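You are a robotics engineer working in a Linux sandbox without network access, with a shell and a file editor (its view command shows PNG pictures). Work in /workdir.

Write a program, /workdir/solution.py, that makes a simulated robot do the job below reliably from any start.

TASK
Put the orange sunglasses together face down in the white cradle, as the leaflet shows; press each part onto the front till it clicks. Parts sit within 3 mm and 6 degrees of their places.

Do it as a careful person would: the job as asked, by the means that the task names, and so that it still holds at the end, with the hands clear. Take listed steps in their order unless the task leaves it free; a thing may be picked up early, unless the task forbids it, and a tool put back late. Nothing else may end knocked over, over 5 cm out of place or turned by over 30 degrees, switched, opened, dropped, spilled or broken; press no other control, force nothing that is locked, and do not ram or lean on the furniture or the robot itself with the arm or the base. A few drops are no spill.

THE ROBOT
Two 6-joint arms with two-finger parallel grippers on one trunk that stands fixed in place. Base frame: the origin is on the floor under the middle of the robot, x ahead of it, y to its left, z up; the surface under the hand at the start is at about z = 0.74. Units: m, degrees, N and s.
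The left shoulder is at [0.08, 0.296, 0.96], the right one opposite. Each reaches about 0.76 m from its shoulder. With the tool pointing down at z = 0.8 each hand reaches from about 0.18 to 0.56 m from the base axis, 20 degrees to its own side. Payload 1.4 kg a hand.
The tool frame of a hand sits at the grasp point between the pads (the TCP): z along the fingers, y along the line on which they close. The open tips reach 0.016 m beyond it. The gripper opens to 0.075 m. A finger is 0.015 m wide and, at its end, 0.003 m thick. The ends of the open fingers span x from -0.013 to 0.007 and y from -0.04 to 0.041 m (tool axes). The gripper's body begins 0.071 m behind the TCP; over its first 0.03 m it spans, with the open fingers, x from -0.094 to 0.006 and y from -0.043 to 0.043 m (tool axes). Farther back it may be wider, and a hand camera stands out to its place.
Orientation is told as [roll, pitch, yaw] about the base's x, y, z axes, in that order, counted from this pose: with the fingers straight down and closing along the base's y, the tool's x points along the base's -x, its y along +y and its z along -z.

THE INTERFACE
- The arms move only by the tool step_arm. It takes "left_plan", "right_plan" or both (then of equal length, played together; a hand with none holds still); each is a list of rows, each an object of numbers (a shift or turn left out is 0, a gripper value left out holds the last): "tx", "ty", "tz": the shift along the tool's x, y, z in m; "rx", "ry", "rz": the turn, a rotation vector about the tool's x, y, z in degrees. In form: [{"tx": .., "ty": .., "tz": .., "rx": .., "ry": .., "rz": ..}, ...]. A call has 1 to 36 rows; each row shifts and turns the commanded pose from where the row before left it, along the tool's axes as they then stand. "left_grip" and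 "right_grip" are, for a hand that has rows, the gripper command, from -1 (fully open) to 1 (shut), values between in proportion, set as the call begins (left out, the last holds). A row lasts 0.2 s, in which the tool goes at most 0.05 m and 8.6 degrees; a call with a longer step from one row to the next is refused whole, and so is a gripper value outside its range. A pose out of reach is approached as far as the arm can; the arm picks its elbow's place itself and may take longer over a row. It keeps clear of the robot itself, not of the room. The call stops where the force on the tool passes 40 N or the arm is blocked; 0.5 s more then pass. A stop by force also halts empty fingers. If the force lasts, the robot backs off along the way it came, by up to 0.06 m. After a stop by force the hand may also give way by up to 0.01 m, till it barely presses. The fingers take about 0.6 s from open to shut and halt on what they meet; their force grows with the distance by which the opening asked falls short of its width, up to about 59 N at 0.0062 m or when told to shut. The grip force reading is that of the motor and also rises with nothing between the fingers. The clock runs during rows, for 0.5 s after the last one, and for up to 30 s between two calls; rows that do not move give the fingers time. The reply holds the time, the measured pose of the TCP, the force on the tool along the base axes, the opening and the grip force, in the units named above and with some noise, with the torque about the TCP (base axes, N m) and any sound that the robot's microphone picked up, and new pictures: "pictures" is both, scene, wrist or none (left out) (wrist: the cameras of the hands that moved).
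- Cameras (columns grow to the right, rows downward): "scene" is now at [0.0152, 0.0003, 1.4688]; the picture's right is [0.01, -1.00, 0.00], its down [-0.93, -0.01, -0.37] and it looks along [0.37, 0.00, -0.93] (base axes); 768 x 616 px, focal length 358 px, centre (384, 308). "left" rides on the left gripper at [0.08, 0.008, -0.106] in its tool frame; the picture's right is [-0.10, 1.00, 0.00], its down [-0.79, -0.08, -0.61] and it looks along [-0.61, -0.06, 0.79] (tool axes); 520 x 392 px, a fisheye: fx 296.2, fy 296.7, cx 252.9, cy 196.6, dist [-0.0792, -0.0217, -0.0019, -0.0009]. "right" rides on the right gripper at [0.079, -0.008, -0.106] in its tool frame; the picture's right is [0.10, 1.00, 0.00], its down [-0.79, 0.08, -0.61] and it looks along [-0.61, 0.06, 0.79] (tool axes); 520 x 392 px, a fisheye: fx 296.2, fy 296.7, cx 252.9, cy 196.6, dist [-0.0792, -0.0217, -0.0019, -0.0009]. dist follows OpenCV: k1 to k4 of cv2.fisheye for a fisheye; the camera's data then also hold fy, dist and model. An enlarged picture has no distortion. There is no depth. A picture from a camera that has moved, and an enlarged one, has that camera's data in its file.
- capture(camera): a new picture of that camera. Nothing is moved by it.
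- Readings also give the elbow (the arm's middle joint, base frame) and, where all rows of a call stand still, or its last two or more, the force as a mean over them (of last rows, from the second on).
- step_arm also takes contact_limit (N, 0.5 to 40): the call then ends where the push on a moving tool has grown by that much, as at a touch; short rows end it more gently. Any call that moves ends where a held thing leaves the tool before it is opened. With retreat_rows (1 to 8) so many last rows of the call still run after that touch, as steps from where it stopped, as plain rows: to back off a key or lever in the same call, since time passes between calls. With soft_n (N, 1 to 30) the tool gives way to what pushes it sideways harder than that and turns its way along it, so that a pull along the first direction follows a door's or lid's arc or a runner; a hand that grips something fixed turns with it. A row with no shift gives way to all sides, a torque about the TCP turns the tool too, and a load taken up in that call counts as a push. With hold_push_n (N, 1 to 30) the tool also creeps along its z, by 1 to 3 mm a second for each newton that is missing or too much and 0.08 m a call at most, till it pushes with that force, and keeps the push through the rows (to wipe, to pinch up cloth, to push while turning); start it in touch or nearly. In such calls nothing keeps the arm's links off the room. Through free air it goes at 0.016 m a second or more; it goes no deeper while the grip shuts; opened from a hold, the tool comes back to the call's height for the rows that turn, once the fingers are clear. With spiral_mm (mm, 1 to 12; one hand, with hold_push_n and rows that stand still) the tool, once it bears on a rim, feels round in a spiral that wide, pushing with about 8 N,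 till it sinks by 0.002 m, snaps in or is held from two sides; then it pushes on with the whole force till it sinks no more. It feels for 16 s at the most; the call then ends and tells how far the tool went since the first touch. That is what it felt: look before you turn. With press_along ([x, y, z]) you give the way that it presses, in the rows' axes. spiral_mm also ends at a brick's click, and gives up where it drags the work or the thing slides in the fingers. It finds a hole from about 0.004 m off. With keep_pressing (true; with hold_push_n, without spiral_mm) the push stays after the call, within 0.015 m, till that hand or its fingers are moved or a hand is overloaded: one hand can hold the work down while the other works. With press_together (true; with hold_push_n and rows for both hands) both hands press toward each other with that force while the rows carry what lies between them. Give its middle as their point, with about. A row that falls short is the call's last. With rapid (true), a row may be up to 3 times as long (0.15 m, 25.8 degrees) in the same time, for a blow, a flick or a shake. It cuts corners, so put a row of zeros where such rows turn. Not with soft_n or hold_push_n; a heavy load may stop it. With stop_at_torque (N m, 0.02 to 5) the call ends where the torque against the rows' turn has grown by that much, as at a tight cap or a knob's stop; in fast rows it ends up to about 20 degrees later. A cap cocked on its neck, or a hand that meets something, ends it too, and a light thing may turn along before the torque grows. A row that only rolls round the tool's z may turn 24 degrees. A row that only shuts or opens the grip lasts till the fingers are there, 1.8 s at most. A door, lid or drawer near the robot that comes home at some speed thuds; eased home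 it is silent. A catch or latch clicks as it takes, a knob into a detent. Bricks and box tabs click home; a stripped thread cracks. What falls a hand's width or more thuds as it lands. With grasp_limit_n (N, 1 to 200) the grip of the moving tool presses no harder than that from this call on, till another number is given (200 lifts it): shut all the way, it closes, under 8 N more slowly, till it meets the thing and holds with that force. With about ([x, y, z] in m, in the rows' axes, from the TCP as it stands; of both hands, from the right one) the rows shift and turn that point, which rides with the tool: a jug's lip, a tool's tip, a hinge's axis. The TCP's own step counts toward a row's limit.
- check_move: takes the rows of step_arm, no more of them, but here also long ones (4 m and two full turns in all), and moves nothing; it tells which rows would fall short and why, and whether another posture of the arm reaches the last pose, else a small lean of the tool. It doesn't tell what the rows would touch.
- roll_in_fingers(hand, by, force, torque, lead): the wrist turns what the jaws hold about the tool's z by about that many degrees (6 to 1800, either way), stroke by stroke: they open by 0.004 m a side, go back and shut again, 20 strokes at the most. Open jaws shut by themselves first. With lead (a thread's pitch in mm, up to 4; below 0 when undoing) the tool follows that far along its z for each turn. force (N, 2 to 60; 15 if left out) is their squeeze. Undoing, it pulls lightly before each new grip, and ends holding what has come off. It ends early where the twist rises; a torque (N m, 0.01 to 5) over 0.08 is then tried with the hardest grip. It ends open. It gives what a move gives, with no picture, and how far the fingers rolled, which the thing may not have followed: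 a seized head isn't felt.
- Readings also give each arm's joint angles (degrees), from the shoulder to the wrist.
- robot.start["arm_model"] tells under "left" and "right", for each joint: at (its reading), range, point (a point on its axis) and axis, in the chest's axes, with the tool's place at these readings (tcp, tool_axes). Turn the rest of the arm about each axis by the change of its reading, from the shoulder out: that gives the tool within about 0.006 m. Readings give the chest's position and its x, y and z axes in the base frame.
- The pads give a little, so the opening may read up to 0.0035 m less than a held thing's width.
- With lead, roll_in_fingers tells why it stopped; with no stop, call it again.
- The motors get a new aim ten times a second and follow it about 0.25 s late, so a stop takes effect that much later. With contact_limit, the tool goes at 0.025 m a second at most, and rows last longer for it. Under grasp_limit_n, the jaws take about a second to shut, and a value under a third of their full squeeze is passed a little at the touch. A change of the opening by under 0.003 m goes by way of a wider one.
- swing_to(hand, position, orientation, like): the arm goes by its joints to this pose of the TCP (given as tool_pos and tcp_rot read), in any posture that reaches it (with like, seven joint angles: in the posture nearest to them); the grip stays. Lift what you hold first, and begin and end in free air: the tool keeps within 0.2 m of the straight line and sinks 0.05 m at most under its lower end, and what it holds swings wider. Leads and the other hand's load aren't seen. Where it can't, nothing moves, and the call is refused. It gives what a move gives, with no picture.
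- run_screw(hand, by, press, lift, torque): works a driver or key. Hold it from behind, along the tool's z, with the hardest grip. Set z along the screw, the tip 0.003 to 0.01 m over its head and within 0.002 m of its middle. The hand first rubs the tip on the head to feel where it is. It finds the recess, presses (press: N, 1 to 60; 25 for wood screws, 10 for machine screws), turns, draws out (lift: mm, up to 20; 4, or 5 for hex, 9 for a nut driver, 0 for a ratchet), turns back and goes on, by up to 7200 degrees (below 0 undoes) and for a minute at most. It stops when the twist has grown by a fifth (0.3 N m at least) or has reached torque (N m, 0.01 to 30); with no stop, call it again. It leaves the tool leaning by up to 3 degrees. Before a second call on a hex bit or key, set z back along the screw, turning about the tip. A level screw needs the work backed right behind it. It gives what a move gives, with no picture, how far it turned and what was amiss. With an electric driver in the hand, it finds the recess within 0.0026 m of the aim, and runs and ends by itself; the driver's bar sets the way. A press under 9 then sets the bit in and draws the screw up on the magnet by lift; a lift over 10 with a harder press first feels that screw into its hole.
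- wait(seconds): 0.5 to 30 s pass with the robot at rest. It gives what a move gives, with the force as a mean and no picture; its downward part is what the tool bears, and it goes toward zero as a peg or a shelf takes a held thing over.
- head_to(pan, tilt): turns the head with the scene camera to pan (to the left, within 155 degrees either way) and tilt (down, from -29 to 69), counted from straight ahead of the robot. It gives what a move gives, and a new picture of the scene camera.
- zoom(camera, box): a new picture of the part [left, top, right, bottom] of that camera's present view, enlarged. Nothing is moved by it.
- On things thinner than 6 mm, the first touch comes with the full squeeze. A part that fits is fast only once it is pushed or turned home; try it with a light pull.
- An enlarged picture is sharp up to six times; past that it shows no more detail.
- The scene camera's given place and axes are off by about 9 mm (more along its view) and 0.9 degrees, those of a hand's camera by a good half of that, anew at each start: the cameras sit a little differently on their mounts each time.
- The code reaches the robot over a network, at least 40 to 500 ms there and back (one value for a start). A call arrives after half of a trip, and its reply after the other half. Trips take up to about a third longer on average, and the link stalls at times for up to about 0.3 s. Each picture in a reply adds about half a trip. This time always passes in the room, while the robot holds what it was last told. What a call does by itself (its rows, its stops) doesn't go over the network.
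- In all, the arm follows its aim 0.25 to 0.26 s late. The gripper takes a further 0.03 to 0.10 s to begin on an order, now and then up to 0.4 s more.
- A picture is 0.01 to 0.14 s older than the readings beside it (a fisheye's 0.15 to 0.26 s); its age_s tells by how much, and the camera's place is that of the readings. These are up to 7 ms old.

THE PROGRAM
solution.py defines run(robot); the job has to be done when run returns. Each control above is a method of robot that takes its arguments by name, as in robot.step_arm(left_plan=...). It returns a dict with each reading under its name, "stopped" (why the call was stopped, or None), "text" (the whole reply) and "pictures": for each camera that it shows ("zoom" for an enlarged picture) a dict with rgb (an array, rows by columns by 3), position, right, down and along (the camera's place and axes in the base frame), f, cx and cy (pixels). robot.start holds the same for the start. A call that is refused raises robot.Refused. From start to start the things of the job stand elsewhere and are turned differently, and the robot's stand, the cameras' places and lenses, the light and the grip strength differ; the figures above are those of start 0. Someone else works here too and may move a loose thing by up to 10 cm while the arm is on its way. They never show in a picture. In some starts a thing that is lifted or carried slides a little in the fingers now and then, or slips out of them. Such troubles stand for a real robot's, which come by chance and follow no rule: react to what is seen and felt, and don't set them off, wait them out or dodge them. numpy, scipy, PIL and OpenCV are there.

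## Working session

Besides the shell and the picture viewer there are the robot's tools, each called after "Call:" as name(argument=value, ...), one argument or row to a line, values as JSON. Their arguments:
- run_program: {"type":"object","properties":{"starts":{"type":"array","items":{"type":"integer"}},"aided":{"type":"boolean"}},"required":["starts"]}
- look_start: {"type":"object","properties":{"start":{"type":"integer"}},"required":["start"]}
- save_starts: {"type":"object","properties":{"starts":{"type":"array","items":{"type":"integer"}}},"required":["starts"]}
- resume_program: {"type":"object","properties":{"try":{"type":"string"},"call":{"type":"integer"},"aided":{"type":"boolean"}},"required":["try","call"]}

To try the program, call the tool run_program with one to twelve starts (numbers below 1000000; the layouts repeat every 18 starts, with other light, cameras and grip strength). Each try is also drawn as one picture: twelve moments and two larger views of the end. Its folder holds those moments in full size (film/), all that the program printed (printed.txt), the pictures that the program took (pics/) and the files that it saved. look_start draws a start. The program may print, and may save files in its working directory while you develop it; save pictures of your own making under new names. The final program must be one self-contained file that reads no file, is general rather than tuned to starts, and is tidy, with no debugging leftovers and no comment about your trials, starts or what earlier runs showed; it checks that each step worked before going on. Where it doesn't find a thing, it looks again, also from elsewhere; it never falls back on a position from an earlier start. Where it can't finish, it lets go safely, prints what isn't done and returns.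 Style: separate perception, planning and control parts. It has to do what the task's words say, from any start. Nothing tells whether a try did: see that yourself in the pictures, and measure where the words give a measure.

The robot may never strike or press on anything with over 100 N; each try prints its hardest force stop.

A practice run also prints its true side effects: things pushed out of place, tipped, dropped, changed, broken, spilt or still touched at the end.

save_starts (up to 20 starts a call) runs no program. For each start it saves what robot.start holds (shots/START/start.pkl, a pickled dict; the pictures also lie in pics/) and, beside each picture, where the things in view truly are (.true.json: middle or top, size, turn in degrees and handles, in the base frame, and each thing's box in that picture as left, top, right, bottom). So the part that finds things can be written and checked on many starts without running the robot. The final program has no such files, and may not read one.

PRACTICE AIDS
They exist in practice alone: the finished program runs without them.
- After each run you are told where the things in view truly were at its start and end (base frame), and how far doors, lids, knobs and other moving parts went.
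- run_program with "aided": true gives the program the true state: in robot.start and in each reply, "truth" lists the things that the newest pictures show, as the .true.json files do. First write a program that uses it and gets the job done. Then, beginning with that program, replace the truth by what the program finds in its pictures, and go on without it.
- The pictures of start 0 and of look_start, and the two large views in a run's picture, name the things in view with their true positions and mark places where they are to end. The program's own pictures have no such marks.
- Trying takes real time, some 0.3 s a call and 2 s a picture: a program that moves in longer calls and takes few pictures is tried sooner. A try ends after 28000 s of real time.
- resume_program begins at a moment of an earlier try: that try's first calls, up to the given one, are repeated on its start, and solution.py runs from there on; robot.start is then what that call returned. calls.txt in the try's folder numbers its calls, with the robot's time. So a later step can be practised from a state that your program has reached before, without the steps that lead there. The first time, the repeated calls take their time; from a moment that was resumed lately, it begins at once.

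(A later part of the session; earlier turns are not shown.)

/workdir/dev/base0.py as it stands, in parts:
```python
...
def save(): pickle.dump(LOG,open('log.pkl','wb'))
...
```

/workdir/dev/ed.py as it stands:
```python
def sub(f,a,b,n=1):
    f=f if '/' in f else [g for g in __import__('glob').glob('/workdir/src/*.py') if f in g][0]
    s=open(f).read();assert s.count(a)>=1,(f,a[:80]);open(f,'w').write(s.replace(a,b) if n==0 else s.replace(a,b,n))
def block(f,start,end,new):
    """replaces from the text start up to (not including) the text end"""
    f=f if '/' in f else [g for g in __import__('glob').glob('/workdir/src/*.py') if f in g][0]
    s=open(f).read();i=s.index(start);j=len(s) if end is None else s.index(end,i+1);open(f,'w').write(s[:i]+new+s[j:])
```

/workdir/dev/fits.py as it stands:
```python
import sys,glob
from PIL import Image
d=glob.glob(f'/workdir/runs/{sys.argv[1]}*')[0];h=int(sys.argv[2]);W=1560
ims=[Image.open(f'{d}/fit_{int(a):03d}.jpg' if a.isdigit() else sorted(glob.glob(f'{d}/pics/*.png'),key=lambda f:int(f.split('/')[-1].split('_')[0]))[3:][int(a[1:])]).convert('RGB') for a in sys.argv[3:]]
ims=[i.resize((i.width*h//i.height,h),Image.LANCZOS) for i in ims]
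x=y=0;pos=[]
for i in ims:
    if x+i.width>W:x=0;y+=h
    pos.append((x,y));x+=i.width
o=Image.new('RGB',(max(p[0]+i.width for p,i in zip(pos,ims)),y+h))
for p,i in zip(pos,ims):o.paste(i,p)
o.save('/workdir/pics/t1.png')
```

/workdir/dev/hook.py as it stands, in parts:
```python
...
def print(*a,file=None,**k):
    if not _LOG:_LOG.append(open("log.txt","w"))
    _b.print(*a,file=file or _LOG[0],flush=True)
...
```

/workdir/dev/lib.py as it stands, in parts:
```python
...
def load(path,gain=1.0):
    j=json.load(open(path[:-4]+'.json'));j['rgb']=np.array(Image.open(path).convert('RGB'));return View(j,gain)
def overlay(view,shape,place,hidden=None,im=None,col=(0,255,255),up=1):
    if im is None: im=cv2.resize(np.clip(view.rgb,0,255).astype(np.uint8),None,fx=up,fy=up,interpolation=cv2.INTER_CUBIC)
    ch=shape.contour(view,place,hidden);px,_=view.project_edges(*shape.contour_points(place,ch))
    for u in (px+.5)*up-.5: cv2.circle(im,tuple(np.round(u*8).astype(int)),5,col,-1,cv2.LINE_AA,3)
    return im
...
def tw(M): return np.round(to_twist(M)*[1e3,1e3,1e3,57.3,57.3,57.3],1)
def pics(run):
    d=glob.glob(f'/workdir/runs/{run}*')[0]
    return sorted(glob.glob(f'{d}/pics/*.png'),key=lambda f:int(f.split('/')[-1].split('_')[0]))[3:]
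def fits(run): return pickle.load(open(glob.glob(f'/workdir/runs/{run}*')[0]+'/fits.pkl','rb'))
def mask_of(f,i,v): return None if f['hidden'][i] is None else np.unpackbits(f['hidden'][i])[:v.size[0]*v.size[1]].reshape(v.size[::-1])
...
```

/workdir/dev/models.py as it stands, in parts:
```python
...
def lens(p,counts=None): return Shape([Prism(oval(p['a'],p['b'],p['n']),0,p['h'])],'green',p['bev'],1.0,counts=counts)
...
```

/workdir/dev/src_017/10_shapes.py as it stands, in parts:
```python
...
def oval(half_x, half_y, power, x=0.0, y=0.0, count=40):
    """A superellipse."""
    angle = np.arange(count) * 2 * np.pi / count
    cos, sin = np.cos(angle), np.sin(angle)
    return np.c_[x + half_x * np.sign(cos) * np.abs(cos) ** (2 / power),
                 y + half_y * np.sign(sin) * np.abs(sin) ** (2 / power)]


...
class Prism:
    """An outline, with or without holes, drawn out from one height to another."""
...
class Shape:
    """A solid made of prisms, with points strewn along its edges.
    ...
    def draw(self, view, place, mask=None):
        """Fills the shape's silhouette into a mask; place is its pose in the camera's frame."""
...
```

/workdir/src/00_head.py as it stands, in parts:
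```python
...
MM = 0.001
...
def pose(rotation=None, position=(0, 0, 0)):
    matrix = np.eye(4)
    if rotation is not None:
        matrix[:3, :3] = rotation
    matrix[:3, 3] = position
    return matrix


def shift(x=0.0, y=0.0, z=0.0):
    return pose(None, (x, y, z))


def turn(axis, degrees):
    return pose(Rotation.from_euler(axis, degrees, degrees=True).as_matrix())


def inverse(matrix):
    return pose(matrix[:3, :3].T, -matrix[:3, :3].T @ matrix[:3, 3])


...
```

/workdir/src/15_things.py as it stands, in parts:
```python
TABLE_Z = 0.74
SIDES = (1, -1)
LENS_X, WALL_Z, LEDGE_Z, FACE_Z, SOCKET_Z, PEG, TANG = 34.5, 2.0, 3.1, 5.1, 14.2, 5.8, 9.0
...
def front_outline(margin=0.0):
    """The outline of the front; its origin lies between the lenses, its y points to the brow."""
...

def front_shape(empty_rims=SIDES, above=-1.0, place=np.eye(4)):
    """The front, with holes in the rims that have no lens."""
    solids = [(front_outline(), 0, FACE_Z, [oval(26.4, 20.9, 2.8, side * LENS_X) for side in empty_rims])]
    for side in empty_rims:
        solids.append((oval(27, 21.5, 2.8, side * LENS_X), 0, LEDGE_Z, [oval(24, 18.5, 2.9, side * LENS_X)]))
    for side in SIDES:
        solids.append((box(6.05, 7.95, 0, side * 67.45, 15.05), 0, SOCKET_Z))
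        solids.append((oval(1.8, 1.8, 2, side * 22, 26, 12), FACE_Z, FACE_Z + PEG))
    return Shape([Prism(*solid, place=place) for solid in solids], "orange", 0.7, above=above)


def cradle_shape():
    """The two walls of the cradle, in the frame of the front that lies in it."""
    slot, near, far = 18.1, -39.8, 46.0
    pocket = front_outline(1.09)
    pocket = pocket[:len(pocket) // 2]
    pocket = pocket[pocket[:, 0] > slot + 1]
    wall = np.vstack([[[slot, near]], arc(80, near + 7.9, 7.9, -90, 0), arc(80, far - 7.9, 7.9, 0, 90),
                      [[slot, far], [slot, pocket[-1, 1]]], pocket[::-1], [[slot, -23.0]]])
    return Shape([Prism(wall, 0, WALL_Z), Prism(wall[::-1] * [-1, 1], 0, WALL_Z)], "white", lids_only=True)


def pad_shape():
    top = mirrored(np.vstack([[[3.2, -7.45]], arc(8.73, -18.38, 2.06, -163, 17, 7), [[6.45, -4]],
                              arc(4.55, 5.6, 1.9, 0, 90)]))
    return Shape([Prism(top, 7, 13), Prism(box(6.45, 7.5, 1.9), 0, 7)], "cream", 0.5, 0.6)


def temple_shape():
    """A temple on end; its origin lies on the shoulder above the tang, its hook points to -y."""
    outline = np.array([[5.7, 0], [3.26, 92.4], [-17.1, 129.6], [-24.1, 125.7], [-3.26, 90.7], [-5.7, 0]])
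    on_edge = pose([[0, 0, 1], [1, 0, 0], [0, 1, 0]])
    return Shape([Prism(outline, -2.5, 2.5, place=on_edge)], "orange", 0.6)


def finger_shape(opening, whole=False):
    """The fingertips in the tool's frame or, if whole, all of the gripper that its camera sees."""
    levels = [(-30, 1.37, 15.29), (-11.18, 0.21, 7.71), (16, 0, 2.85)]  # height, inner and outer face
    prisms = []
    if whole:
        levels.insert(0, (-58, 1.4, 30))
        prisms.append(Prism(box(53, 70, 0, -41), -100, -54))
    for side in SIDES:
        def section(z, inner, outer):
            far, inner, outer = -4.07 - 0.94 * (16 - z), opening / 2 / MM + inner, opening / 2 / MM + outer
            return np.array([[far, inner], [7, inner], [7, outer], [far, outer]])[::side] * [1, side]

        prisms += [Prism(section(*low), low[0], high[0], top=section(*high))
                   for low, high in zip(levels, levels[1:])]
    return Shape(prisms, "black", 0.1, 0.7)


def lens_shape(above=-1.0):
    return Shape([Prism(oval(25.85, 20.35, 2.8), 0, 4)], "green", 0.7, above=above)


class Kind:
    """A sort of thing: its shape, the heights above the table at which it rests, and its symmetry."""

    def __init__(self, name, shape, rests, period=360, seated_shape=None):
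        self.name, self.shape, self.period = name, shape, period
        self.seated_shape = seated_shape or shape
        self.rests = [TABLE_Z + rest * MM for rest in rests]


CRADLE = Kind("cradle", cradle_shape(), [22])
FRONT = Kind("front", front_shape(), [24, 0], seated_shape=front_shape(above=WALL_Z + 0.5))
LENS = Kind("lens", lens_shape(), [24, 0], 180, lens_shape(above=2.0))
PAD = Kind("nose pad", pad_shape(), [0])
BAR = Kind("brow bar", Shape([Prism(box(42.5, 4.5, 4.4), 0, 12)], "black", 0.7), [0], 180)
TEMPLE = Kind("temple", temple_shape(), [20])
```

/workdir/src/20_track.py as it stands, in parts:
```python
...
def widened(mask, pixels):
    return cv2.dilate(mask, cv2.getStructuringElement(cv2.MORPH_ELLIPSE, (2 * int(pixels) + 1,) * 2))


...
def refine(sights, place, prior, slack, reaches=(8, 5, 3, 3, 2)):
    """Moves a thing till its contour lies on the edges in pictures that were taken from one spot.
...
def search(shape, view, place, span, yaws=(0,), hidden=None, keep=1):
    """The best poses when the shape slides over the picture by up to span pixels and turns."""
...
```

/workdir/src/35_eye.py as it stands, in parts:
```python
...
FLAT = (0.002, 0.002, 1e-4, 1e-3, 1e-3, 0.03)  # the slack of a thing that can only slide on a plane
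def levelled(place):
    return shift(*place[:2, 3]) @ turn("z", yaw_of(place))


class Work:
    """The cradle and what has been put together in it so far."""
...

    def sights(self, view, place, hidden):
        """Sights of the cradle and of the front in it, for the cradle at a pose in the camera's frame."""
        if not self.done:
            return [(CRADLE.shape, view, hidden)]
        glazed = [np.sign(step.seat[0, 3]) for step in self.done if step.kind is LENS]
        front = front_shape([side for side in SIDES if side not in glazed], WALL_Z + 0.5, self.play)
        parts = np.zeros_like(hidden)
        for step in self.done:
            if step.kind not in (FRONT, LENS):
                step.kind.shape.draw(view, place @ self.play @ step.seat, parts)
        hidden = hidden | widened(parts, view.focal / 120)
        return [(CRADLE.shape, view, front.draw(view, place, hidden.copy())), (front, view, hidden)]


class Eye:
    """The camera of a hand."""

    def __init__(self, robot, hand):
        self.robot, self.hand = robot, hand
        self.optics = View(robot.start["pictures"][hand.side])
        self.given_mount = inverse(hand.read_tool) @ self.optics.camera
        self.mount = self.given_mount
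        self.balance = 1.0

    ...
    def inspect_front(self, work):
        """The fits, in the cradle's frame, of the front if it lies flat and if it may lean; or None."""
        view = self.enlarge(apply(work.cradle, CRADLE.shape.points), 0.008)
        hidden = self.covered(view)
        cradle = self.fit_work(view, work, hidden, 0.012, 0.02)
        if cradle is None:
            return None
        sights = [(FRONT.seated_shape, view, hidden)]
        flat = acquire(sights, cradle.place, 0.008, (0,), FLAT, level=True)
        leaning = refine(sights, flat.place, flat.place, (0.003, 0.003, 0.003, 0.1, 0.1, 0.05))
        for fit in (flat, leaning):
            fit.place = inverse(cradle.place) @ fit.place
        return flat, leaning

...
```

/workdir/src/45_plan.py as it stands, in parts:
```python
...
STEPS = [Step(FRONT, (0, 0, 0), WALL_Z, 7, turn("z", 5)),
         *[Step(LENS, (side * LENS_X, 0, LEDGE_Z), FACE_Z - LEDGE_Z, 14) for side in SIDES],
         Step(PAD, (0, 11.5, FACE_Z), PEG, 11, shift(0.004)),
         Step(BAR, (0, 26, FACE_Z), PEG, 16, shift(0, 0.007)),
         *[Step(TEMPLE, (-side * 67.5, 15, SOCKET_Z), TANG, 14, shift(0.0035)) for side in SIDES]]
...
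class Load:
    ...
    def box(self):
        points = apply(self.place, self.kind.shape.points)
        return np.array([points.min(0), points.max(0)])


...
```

View /workdir/runs/019_start2/film.png

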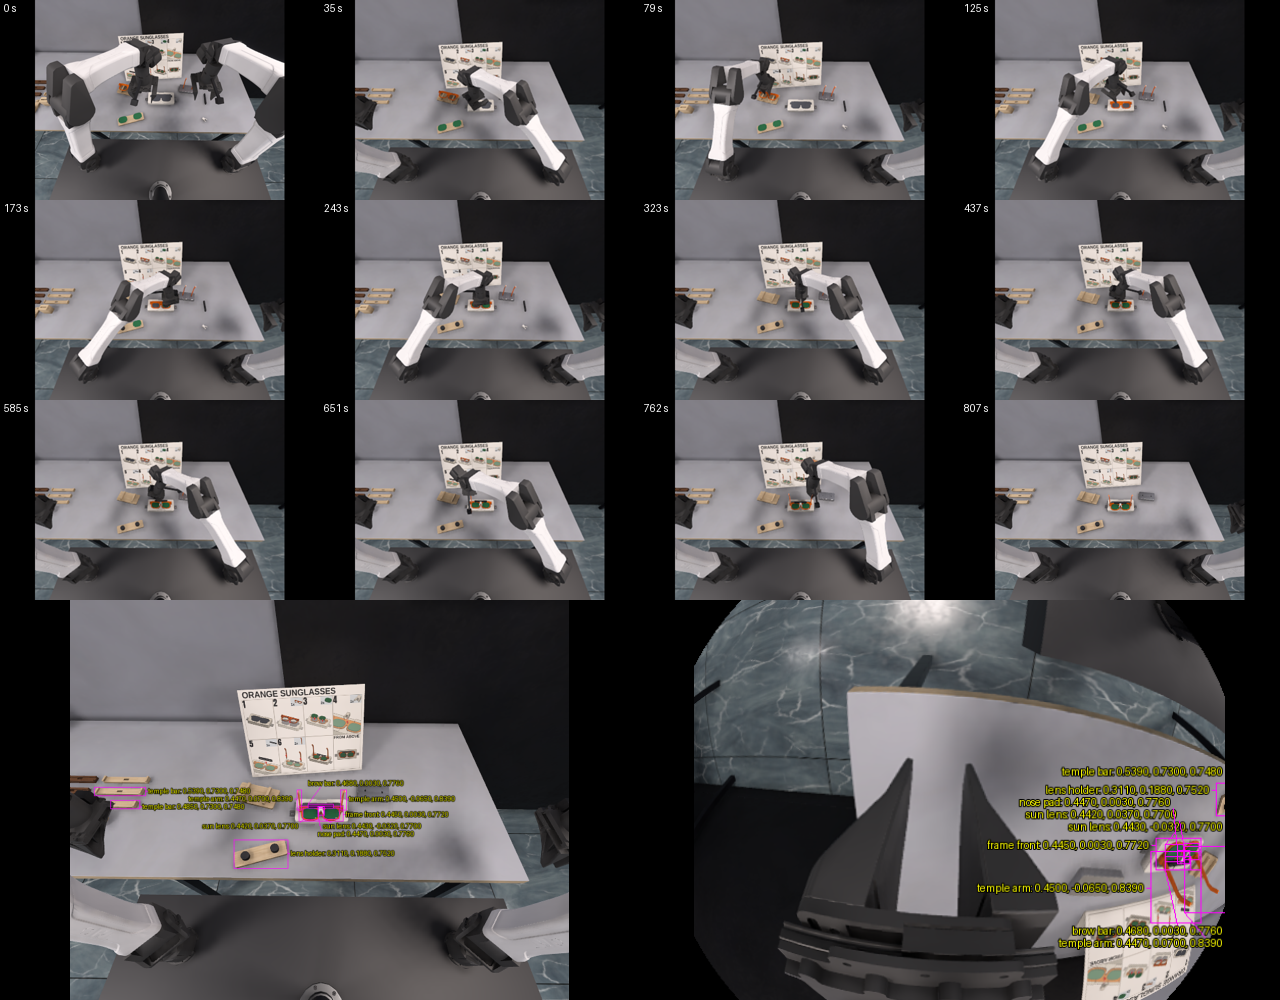

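```bash
cd /workdir && python3 dev/fits.py 019_start2 390 173 311 91 57 389 390 394 406 && echo ok; grep -E "== brow|spiral|press|down" runs/017_start[45]/log.txt | sed -e 's/  */ /g' | cut -c6-130
```

```text
ok
017_start4/log.txt:[53 f30 p27] down [-0.2 -1.5 1.7 -0.2 -0.1 0.1] [4.8, -2.1, 7.2]
017_start4/log.txt:[86 f50 p42] down [-0.9 -1.6 2.4 -0.1 -0.1 0.1] [-0.2, -1.2, 4.1]
017_start4/log.txt:[121 f71 p56] down [-0.6 -1.7 2.4 -0.1 0.1 0.1] [1.4, -0.6, 7.6]
017_start4/log.txt:[155 f90 p69] down [ 0.8 -1.2 4.3 0. -0.1 0. ] [-1.7, -2.9, 2.7]
017_start4/log.txt:[157 f90 p70] press 5 [-1.6 0.6 3. 0.5 0.4 0.2] [-0.9, -1.1, 1.6] 0
017_start4/log.txt:[158 f90 p70] press 12 [-0.5 0.3 -3.3 0.6 0.2 0.2] [-0.5, 0.7, 13.4] 1
017_start5/log.txt:[53 f30 p27] down [-0.6 -0.8 1.9 -0.2 -0. 0.1] [0.8, -0.5, 4.7]
017_start5/log.txt:[85 f52 p43] down [-0.3 -0.2 1.8 -0.1 0.2 -0.1] [-2.0, 0.6, 5.9]
017_start5/log.txt:[120 f71 p56] down [-1. -0.5 1.5 0.1 0.1 0.2] [0.1, -0.7, 4.4]
017_start5/log.txt:[155 f92 p70] down [ 1.6 -1.4 3.3 -0.3 -0. 0.4] [4.8, 3.5, 4.6]
017_start5/log.txt:[157 f92 p71] press 5 [ 1.3 -1.6 3.1 -0.5 0.2 0.4] [2.3, 3.1, 6.0] 0
017_start5/log.txt:[158 f92 p71] press 12 [ 0.2 -2.7 0.8 -0.6 0.6 0.6] [2.0, 1.1, 14.6] 0
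017_start5/log.txt:[159 f92 p71] press 18 [-0.8 -3.5 -0.1 -0.8 1. 0.5] [1.9, 0.3, 21.0] 0
017_start5/log.txt:[161 f92 p72] spiral [ 0.9 0. -3. 1.5 3.9 -0. ] : [0.0019, -0.0024, -0.0052]
017_start5/log.txt:[172 f99 p78] == brow bar right lean 20
017_start5/log.txt:[194 f112 p87] down [-0. 0.6 3.7 -0. 0.1 -0.1] [-3.5, -1.2, 1.5]
017_start5/log.txt:[196 f112 p88] press 5 [ 0.3 0.3 -1.3 0. 0.1 -0.1] [-0.9, -0.5, 7.2] 1
017_start5/log.txt:[234 f139 p107] down [ 0.1 2.2 10.1 0.4 0. 0.2] [0.1, 1.9, 6.6]
017_start5/log.txt:[236 f139 p108] press 5 [-1.2 3.2 10. 0.7 0.2 0.2] [-0.2, 0.4, 5.4] 0
017_start5/log.txt: note('spiral', off(), hand.reply['text'].split('first touch')[-1][:30], hand.reply['stopped'][28:70], han
```

View /workdir/pics/t1.png

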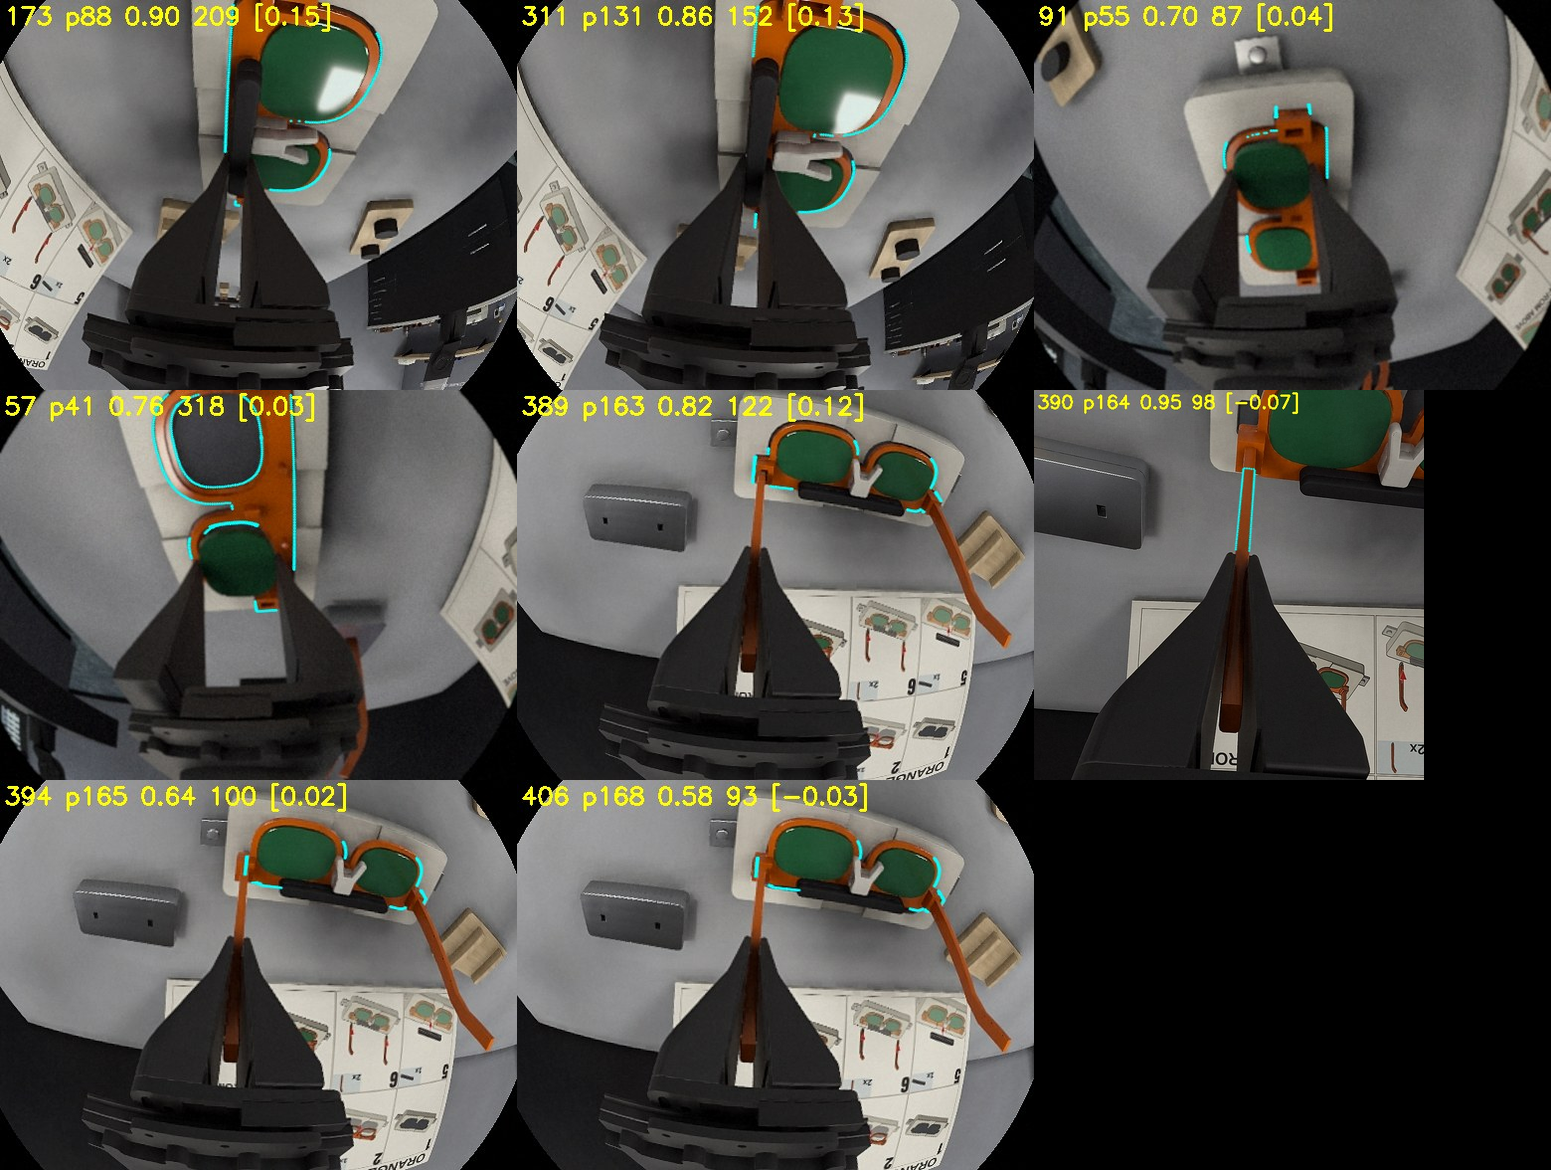

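```bash
cd /workdir && cat > dev/t10.py <<'E'
exec(open('/workdir/dev/lib.py').read())
run='019_start2';F=fits(run);P=pics(run)
out=[]
for fi,li in ((311,255),(173,145)):
    f=F[fi];v=load(P[int(f['tags'][0][1:])],f['gain'][0])
    j=F[fi-2];print(fi,[ (round(F[k]['support'],2),F[k]['count']) for k in range(fi-3,fi+1)],tw(inverse(j['place'])@F[fi-1]['place']),tw(inverse(j['place'])@f['place']))
    play={311:shift(.0021,.0006)@turn('z',.2),173:shift(.0019,.0005)@turn('z',.2)}[fi]
    fr=f['place']@play
    up=3
    im=overlay(v,CRADLE.shape,F[fi-1]['place'],col=(255,0,255),up=up)
    im=overlay(v,front_shape((),WALL_Z+.5),fr,im=im,up=up)
    for st in STEPS[1:3]: im=overlay(v,LENS.shape,fr@st.seat,im=im,col=(255,255,0),up=up)
    im=overlay(v,PAD.shape,fr@STEPS[3].seat,im=im,col=(255,0,0),up=up)
    im=overlay(v,BAR.shape,F[li]['place'],im=im,col=(0,255,0),up=up)
    out.append(im[:750,520:1300])
Image.fromarray(np.hstack(out)).save('pics/t1.png')
E
python3 dev/t10.py
```

```text
311 [(np.float64(0.93), 468), (np.float64(0.92), 455), (np.float64(0.95), 297), (np.float64(0.86), 152)] [ 0. -0. -0.  0.  0.  0.] [-0.   0.1  0.  -0.  -0.  -0. ]
173 [(np.float64(0.96), 590), (np.float64(0.96), 591), (np.float64(0.99), 380), (np.float64(0.9), 209)] [-0.  0. -0. -0.  0. -0.] [-0. -0.  0. -0. -0. -0.]
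```

View /workdir/pics/t1.png

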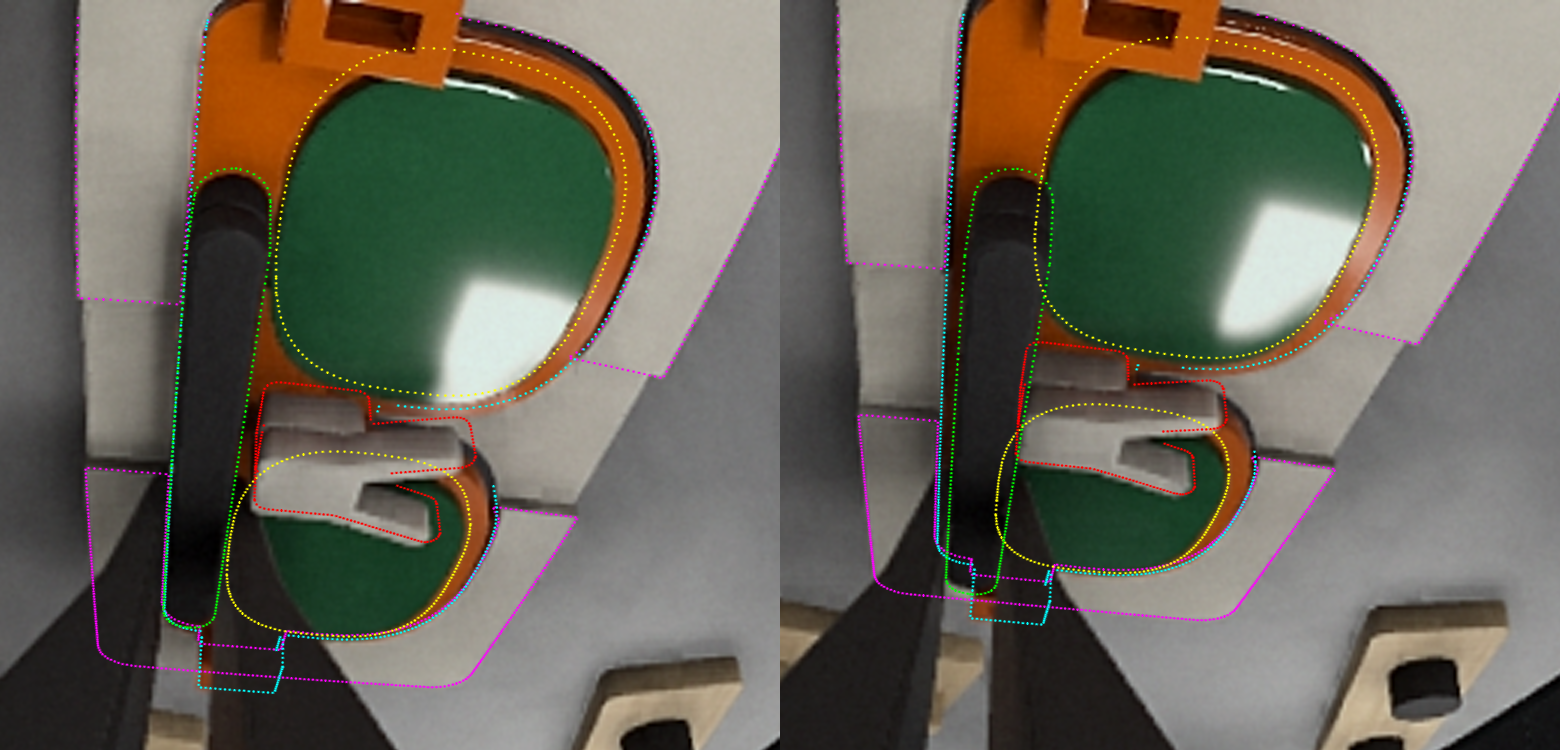

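```bash
cd /workdir && cat > /tmp/e7.py <<'E'
exec(open('dev/ed.py').read())
block('15_things','def front_shape','def cradle_shape','''def socket_prisms(place):
    return [Prism(box(6.05, 7.95, 0, side * 67.45, 15.05), 0, SOCKET_Z, place=place) for side in SIDES]


def front_shape(empty_rims=SIDES, above=-1.0, place=np.eye(4)):
    """The front, with holes in the rims that have no lens."""
    solids = [(front_outline(), 0, FACE_Z, [oval(26.4, 20.9, 2.8, side * LENS_X) for side in empty_rims])]
    for side in empty_rims:
        solids.append((oval(27, 21.5, 2.8, side * LENS_X), 0, LEDGE_Z, [oval(24, 18.5, 2.9, side * LENS_X)]))
    for side in SIDES:
        solids.append((oval(1.8, 1.8, 2, side * 22, 26, 12), FACE_Z, FACE_Z + PEG))
    return Shape([Prism(*solid, place=place) for solid in solids] + socket_prisms(place), "orange", 0.7, above=above)


def lens_outline(x=0.0):
    return oval(25.85, 20.35, 2.8, x)


def glazing_shape(sides, place):
    """What stands out of the front of the lenses in it."""
    return Shape([Prism(lens_outline(side * LENS_X), FACE_Z - 0.4, LEDGE_Z + 4, place=place) for side in sides],
                 "green", 0.7)


''')
block('15_things','def lens_shape','class Kind','')
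block('15_things','def temple_shape','def finger_shape','''def temple_shape(tang):
    """A temple on end; its origin lies on the shoulder above the tang, its hook points to -y."""
    outline = np.array([[5.7, 0], [3.26, 92.4], [-17.1, 129.6], [-24.1, 125.7], [-3.26, 90.7], [-5.7, 0]])
    on_edge = pose([[0, 0, 1], [1, 0, 0], [0, 1, 0]])
    return Shape([Prism(outline, -2.5, 2.5, place=on_edge)] + [Prism(box(2, 3.5), -TANG, 1)] * tang, "orange", 0.6)


''')
block('15_things','class Kind',None,'''class Kind:
    """A sort of thing: its shape, the heights above the table at which it rests, and its symmetry."""

    def __init__(self, name, shape, rests, period=360, held_shape=None):
        self.name, self.shape, self.period = name, shape, period
        self.held_shape = held_shape or shape
        self.rests = [TABLE_Z + rest * MM for rest in rests]


CRADLE = Kind("cradle", cradle_shape(), [22])
FRONT = Kind("front", front_shape(), [24, 0])
LENS = Kind("lens", Shape([Prism(lens_outline(), 0, 4)], "green", 0.7), [24, 0], 180)
PAD = Kind("nose pad", pad_shape(), [0])
BAR = Kind("brow bar", Shape([Prism(box(42.5, 4.5, 4.4), 0, 12)], "black", 0.7), [0], 180)
TEMPLE = Kind("temple", temple_shape(tang=False), [20], held_shape=temple_shape(tang=True))
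''')
block('35_eye','    def sights','class Eye','''    def sights(self, view, place, hidden):
        """Sights of the cradle, the front and its lenses, for the cradle at a pose in the camera's frame."""
        def covering(shapes, mask):
            drawn = np.zeros_like(mask)
            for shape, seat in shapes:
                shape.draw(view, place @ seat, drawn)
            return mask | widened(drawn, view.focal / 150)

        if not self.done:
            return [(CRADLE.shape, view, hidden)]
        glazed = [np.sign(step.seat[0, 3]) for step in self.done if step.kind is LENS]
        front = front_shape([side for side in SIDES if side not in glazed], WALL_Z + 0.5, self.play)
        hidden = covering([(step.kind.shape, self.play @ step.seat) for step in self.done
                           if step.kind not in (FRONT, LENS)], hidden)
        walls = (CRADLE.shape, view, front.draw(view, place, hidden.copy()))
        if not glazed:
            return [walls, (front, view, hidden)]
        lenses, sockets = glazing_shape(glazed, self.play), Shape(socket_prisms(self.play), "orange", spacing=20)
        return [walls, (front, view, covering([(lenses, np.eye(4))], hidden)),
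                (lenses, view, covering([(sockets, np.eye(4))], hidden))]


''')
sub('35_eye','FRONT.seated_shape','front_shape(above=WALL_Z + 0.5)')
E
python3 /tmp/e7.py
cat > dev/t11.py <<'E'
exec(open('/workdir/dev/lib.py').read())
import re
run=sys.argv[1];F=fits(run);P=pics(run);n=-1;names=[s.name for s in STEPS];rng=np.random.default_rng(0)
for line in open(glob.glob(f'/workdir/runs/{run}*')[0]+'/log.txt'):
    m=re.search(r'== (.*?) (left|right) lean',line)
    if m: n=names.index(m.group(1));print(m.group(1));k=0
    m=re.match(r'\[\d+ f(\d+) p\d+\] look',line)
    if not m or n<1: continue
    k+=1
    if k>7 and int(m.group(1)) not in (311,389,394,406,442): continue
    i=int(m.group(1));f=F[i-2];v=load(P[int(f['tags'][0][1:])],f['gain'][0]);hid=mask_of(f,1,v)
    W=Work(np.eye(4));W.done=STEPS[:n];res=[]
    for x,y in ((0,0),(1.2,1.2),(-1.2,-1.2)):
        W.play=shift(x*MM,y*MM);pl=f['place']
        for it in range(2):
            S=W.sights(v,pl,hid);w=refine(S[:1],pl,f['prior'],f['slack'],(4,3,2))
            g=refine(S[1:],w.place,w.place,FLAT,(6,4,3,2));W.play=levelled(inverse(w.place)@g.place@W.play)
            j=refine(W.sights(v,w.place,hid),w.place,f['prior'],f['slack'],(3,2));pl=j.place
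        res.append(f"{tw(W.play)[[0,1,5]]} {g.support:.2f}/{g.count}")
    print(i,*res,'walls',tw(inverse(f['place'])@w.place)[:5],'joint',tw(inverse(f['place'])@j.place)[:3])
E
python3 dev/t11.py 019_start2 | sed -e 's/  */ /g; s/\[ /[/g; s/ \]/]/g'
```

```text
front
right lens
49 [-0.3 -0.2 0.2] 0.83/364 [-0.3 -0.2 0.2] 0.82/363 [-0.3 -0.2 0.2] 0.82/363 walls [0.3 0.1 -0.1 -0.3 -0.] joint [0.2 0.1 -0.1]
53 [-0.1 -0. 0.5] 0.79/330 [-0.1 -0. 0.5] 0.79/330 [-0.1 -0. 0.5] 0.79/331 walls [0. 0. -0. -0.1 -0.] joint [-0. 0. 0.]
57 [-0.1 -0.1 0.4] 0.75/316 [-0.1 -0.1 0.4] 0.74/312 [-0.1 -0.1 0.4] 0.75/316 walls [0.1 0. -0.1 -0.2 -0.] joint [0.1 0. -0.1]
left lens
67 [-0.4 0.3 -0.2] 0.84/305 [-0.5 0.3 -0.2] 0.84/316 [-0.4 0.3 -0.2] 0.83/303 walls [0.1 0.1 0.4 0.1 -0.5] joint [0.1 0.1 0.3]
71 [-0.1 0.4 -0.] 0.82/213 [-0. 0.4 -0.] 0.82/213 [-0.1 0.4 0.] 0.81/214 walls [0.1 0. 0. -0. -0.1] joint [0. 0. 0.]
75 [0.1 0.4 -0.1] 0.77/189 [0.1 0.4 -0.1] 0.78/190 [0.1 0.4 -0.1] 0.78/189 walls [0. -0. 0. -0. -0.1] joint [0. 0. 0.2]
79 [0.8 0.3 -0.4] 0.76/151 [0.2 0.3 -0.3] 0.78/146 [0.7 0.2 -0.3] 0.78/152 walls [-0. 0. 0.1 0.1 -0.1] joint [-0. 0. 0.]
83 [0.5 0.3 -0.1] 0.75/132 [0.4 0.4 -0.1] 0.75/132 [0.1 0.3 -0.1] 0.70/124 walls [-0. 0. -0. 0.2 -0.] joint [-0. 0. 0.1]
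87 [-0.2 0.3 -0.2] 0.77/127 [-0.2 0.3 -0.3] 0.78/132 [-0.4 0.3 -0.3] 0.78/132 walls [0. -0. -0.1 0. 0.1] joint [0. 0. 0.1]
91 [-0.4 0.3 -0.4] 0.80/145 [-0.9 0.3 -0.3] 0.77/139 [-0.9 0.3 -0.3] 0.76/138 walls [-0. -0. 0. 0.2 -0.] joint [0. -0. 0.2]
nose pad
103 [-0.6 -0.3 -0.2] 0.91/471 [-0.6 -0.3 -0.2] 0.90/471 [-0.5 -0.2 -0.1] 0.91/473 walls [0. -0. 0.1 0.1 0.] joint [-0. 0.1 -0.1]
107 [-0.4 -0.4 -0.2] 0.89/445 [-0.4 -0.4 -0.2] 0.89/444 [-0.4 -0.4 -0.2] 0.89/445 walls [-0. -0. 0. 0. -0.] joint [-0. 0.1 -0.]
111 [-0.5 -0.3 -0.2] 0.86/433 [-0.4 -0.4 -0.3] 0.91/458 [-0.4 -0.4 -0.3] 0.92/461 walls [-0. 0. -0. 0. -0.] joint [-0. 0.1 -0.1]
115 [-0.4 -0.3 -0.2] 0.89/441 [-0.5 -0.4 -0.2] 0.88/436 [-0.5 -0.4 -0.2] 0.88/436 walls [0. 0. 0. 0. 0.] joint [-0. 0.1 -0.1]
119 [-0.4 -0.4 -0.2] 0.87/424 [-0.4 -0.4 -0.2] 0.87/427 [-0.4 -0.4 -0.2] 0.87/426 walls [0. -0. 0. 0. 0.] joint [0. 0. -0.1]
123 [-0.5 -0.5 -0.2] 0.88/436 [-0.5 -0.4 -0.2] 0.88/435 [-0.5 -0.5 -0.2] 0.88/436 walls [0. -0. 0. 0. 0.] joint [0. 0.1 -0.1]
127 [-0.4 -0.4 -0.2] 0.89/435 [-0.4 -0.4 -0.2] 0.89/435 [-0.4 -0.4 -0.2] 0.89/435 walls [0. -0. 0. 0. 0.] joint [0. 0.1 -0.1]
brow bar
149 [0.6 1. 0.2] 0.83/337 [0.6 1. 0.2] 0.83/341 [0.6 1. 0.2] 0.83/338 walls [-0. -0. 0. 0. 0.] joint [-0.1 -0. -0.1]
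153 [0.5 0.9 0.4] 0.68/224 [0.5 1. 0.4] 0.68/225 [0.5 0.9 0.5] 0.66/219 walls [-0.2 -0.1 -0.2 0. 0.1] joint [-0.3 -0.1 -0.2]
157 [0.7 0.7 0.2] 0.82/295 [0.7 0.7 0.2] 0.82/295 [0.7 0.7 0.2] 0.80/287 walls [-0.1 -0. -0.1 -0. 0.] joint [-0.2 -0. -0.1]
161 [0.4 0.7 0.3] 0.77/294 [0.4 0.7 0.2] 0.76/295 [0.5 0.7 0.2] 0.77/296 walls [-0.1 0. -0.1 -0.1 0.] joint [-0.2 0. -0.2]
165 [0.4 0.8 0.2] 0.83/314 [0.4 0.8 0.2] 0.84/323 [0.4 0.8 0.2] 0.82/310 walls [-0.2 -0. -0.1 -0.1 0.] joint [-0.3 -0. -0.2]
169 [0.7 0.5 0.2] 0.79/252 [0.7 0.5 0.3] 0.80/254 [0.7 0.5 0.3] 0.80/253 walls [0. 0. -0.1 -0.1 0.] joint [-0. 0. -0.1]
173 [0.2 0.6 0.3] 0.84/313 [0.1 0.6 0.3] 0.86/320 [0.1 0.6 0.3] 0.86/321 walls [-0.1 0. -0.1 -0.1 0.] joint [-0. -0. -0.1]
brow bar
259 [0. 0.8 0.3] 0.84/332 [0. 0.8 0.2] 0.83/329 [0. 0.8 0.3] 0.83/328 walls [0. 0. -0.1 -0. -0.] joint [0. 0. -0.1]
263 [-0.1 0.8 0.4] 0.79/269 [-0.1 0.8 0.4] 0.78/264 [-0.1 0.8 0.4] 0.79/263 walls [-0.1 -0. -0.1 -0.1 0.] joint [-0.1 -0. -0.2]
267 [-0.2 0.7 0.4] 0.75/284 [-0.2 0.8 0.4] 0.75/286 [-0.2 0.7 0.4] 0.75/286 walls [-0.2 -0. -0.2 -0. 0.] joint [-0.2 -0. -0.2]
271 [0. 0.8 0.5] 0.71/238 [-0.2 0.8 0.4] 0.74/248 [-0.2 0.8 0.4] 0.73/246 walls [-0.1 -0. -0.1 -0. 0.] joint [-0.1 -0. -0.2]
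275 [-0.2 0.8 0.5] 0.72/250 [-0.2 0.8 0.5] 0.73/251 [-0.1 0.8 0.6] 0.68/237 walls [-0.1 -0. -0.1 -0. 0.] joint [-0.3 -0.1 -0.3]
279 [-0.1 0.7 0.5] 0.72/270 [-0.1 0.7 0.4] 0.74/277 [-0. 0.7 0.4] 0.73/272 walls [-0.1 0. -0.1 -0.1 -0.] joint [-0.2 0. -0.2]
283 [-0.4 0.9 0.4] 0.70/253 [-0.5 0.9 0.5] 0.71/254 [-0.6 0.9 0.5] 0.72/259 walls [-0.1 -0.1 -0.1 0.1 0.] joint [-0.1 -0.1 -0.2]
311 [-0.3 1.2 0.2] 0.71/232 [-0.5 1.2 0.2] 0.73/237 [-0.4 1.1 0.2] 0.72/233 walls [0.1 -0. -0. 0.1 0.1] joint [0. -0.1 -0.1]
left temple
322 [-1. -0.2 0.4] 0.93/248 [-1. -0.2 0.4] 0.93/248 [-1. -0.2 0.4] 0.93/248 walls [0. 0.2 0.2 -0.2 0.1] joint [0. 0.3 0.1]
326 [-0.8 -0.1 0.2] 0.95/304 [-0.8 -0.1 0.2] 0.95/301 [-0.8 -0.1 0.2] 0.95/303 walls [-0.1 0. -0. 0. -0.1] joint [-0.1 0.1 -0.1]
330 [-0.9 -0.1 0.3] 0.92/309 [-0.9 -0.2 0.3] 0.93/311 [-0.9 -0.2 0.3] 0.92/310 walls [-0. 0.1 -0. 0. -0.] joint [0. 0.1 -0.1]
334 [-0.9 -0.2 0.4] 0.94/307 [-0.9 -0.2 0.4] 0.94/306 [-0.9 -0.2 0.4] 0.94/307 walls [-0. 0.1 -0.1 0. -0.1] joint [0. 0.1 -0.1]
338 [-0.8 -0.2 0.2] 0.94/328 [-0.8 -0.2 0.2] 0.94/328 [-0.8 -0.2 0.2] 0.94/329 walls [-0.1 0. -0.1 0.1 -0.1] joint [-0. 0.1 -0.1]
342 [-0.9 -0.1 0.3] 0.93/296 [-0.9 -0.1 0.3] 0.93/296 [-0.9 -0.1 0.3] 0.93/296 walls [0. -0. -0. 0. -0.] joint [0. 0. -0.1]
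346 [-0.9 -0.2 0.3] 0.93/314 [-0.9 -0.2 0.3] 0.93/315 [-0.9 -0.2 0.3] 0.93/314 walls [-0. 0. -0. 0. -0.1] joint [-0. 0.1 -0.1]
right temple
361 [-0.3 0.2 0.2] 0.86/330 [-0.3 0.2 0.2] 0.86/333 [-0.3 0.2 0.2] 0.86/333 walls [-0. -0.1 0.2 0. -0.1] joint [-0.1 -0. 0.]
365 [-0.3 0.2 0.2] 0.88/326 [-0.3 0.2 0.2] 0.88/326 [-0.3 0.2 0.2] 0.88/327 walls [-0. 0.1 -0.1 -0. -0.] joint [-0.1 0.1 -0.2]
369 [-0.3 0.2 0.2] 0.86/307 [-0.3 0.2 0.2] 0.86/306 [-0.3 0.2 0.2] 0.86/306 walls [-0.1 0.1 -0.2 -0.1 -0.] joint [-0.1 0.1 -0.3]
373 [-0.5 0.4 0.] 0.95/304 [-0.5 0.4 0.] 0.95/304 [-0.5 0.4 0.] 0.95/304 walls [-0. 0.1 -0.2 -0.1 0.] joint [-0.1 0.1 -0.3]
377 [-0.3 0.2 0.3] 0.85/307 [-0.3 0.2 0.3] 0.85/307 [-0.3 0.2 0.3] 0.85/307 walls [-0. 0.1 -0.2 -0.1 0.] joint [-0.1 0.2 -0.3]
381 [-0.2 0.1 0.3] 0.83/306 [-0.2 0.1 0.3] 0.83/306 [-0.2 0.1 0.3] 0.83/307 walls [-0. 0.1 -0.2 -0.1 0.] joint [-0.1 0.2 -0.3]
385 [-0.3 0.2 0.3] 0.84/296 [-0.3 0.2 0.3] 0.84/298 [-0.3 0.2 0.3] 0.84/298 walls [-0.1 0.1 -0.2 -0.1 -0.] joint [-0.1 0.1 -0.3]
389 [-0.6 0.4 0.1] 0.84/302 [-0.6 0.4 0.1] 0.84/302 [-0.6 0.4 0.1] 0.84/302 walls [-0. 0.1 -0.2 -0.1 0.] joint [-0. 0.1 -0.1]
394 [1.6 -2.9 1.5] 0.48/193 [1.6 -2.9 1.5] 0.47/190 [1.6 -2.9 1.5] 0.49/193 walls [0. 0.1 0. 0. 0.] joint [0. -0. 0.2]
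406 [0.3 -5.8 1.2] 0.85/332 [0.3 -5.8 1.2] 0.85/332 [0.3 -5.8 1.2] 0.85/332 walls [-0. 0.1 -0.1 -0. -0.] joint [0.1 -0.1 0.3]
442 [-2.9 -0.8 0.5] 0.17/49 [-2.8 1. 0.6] 0.17/50 [-2.9 -1.4 0.2] 0.18/53 walls [0.2 1.6 -1.2 -0.7 0.9] joint [0.2 1.6 -1.2]
```

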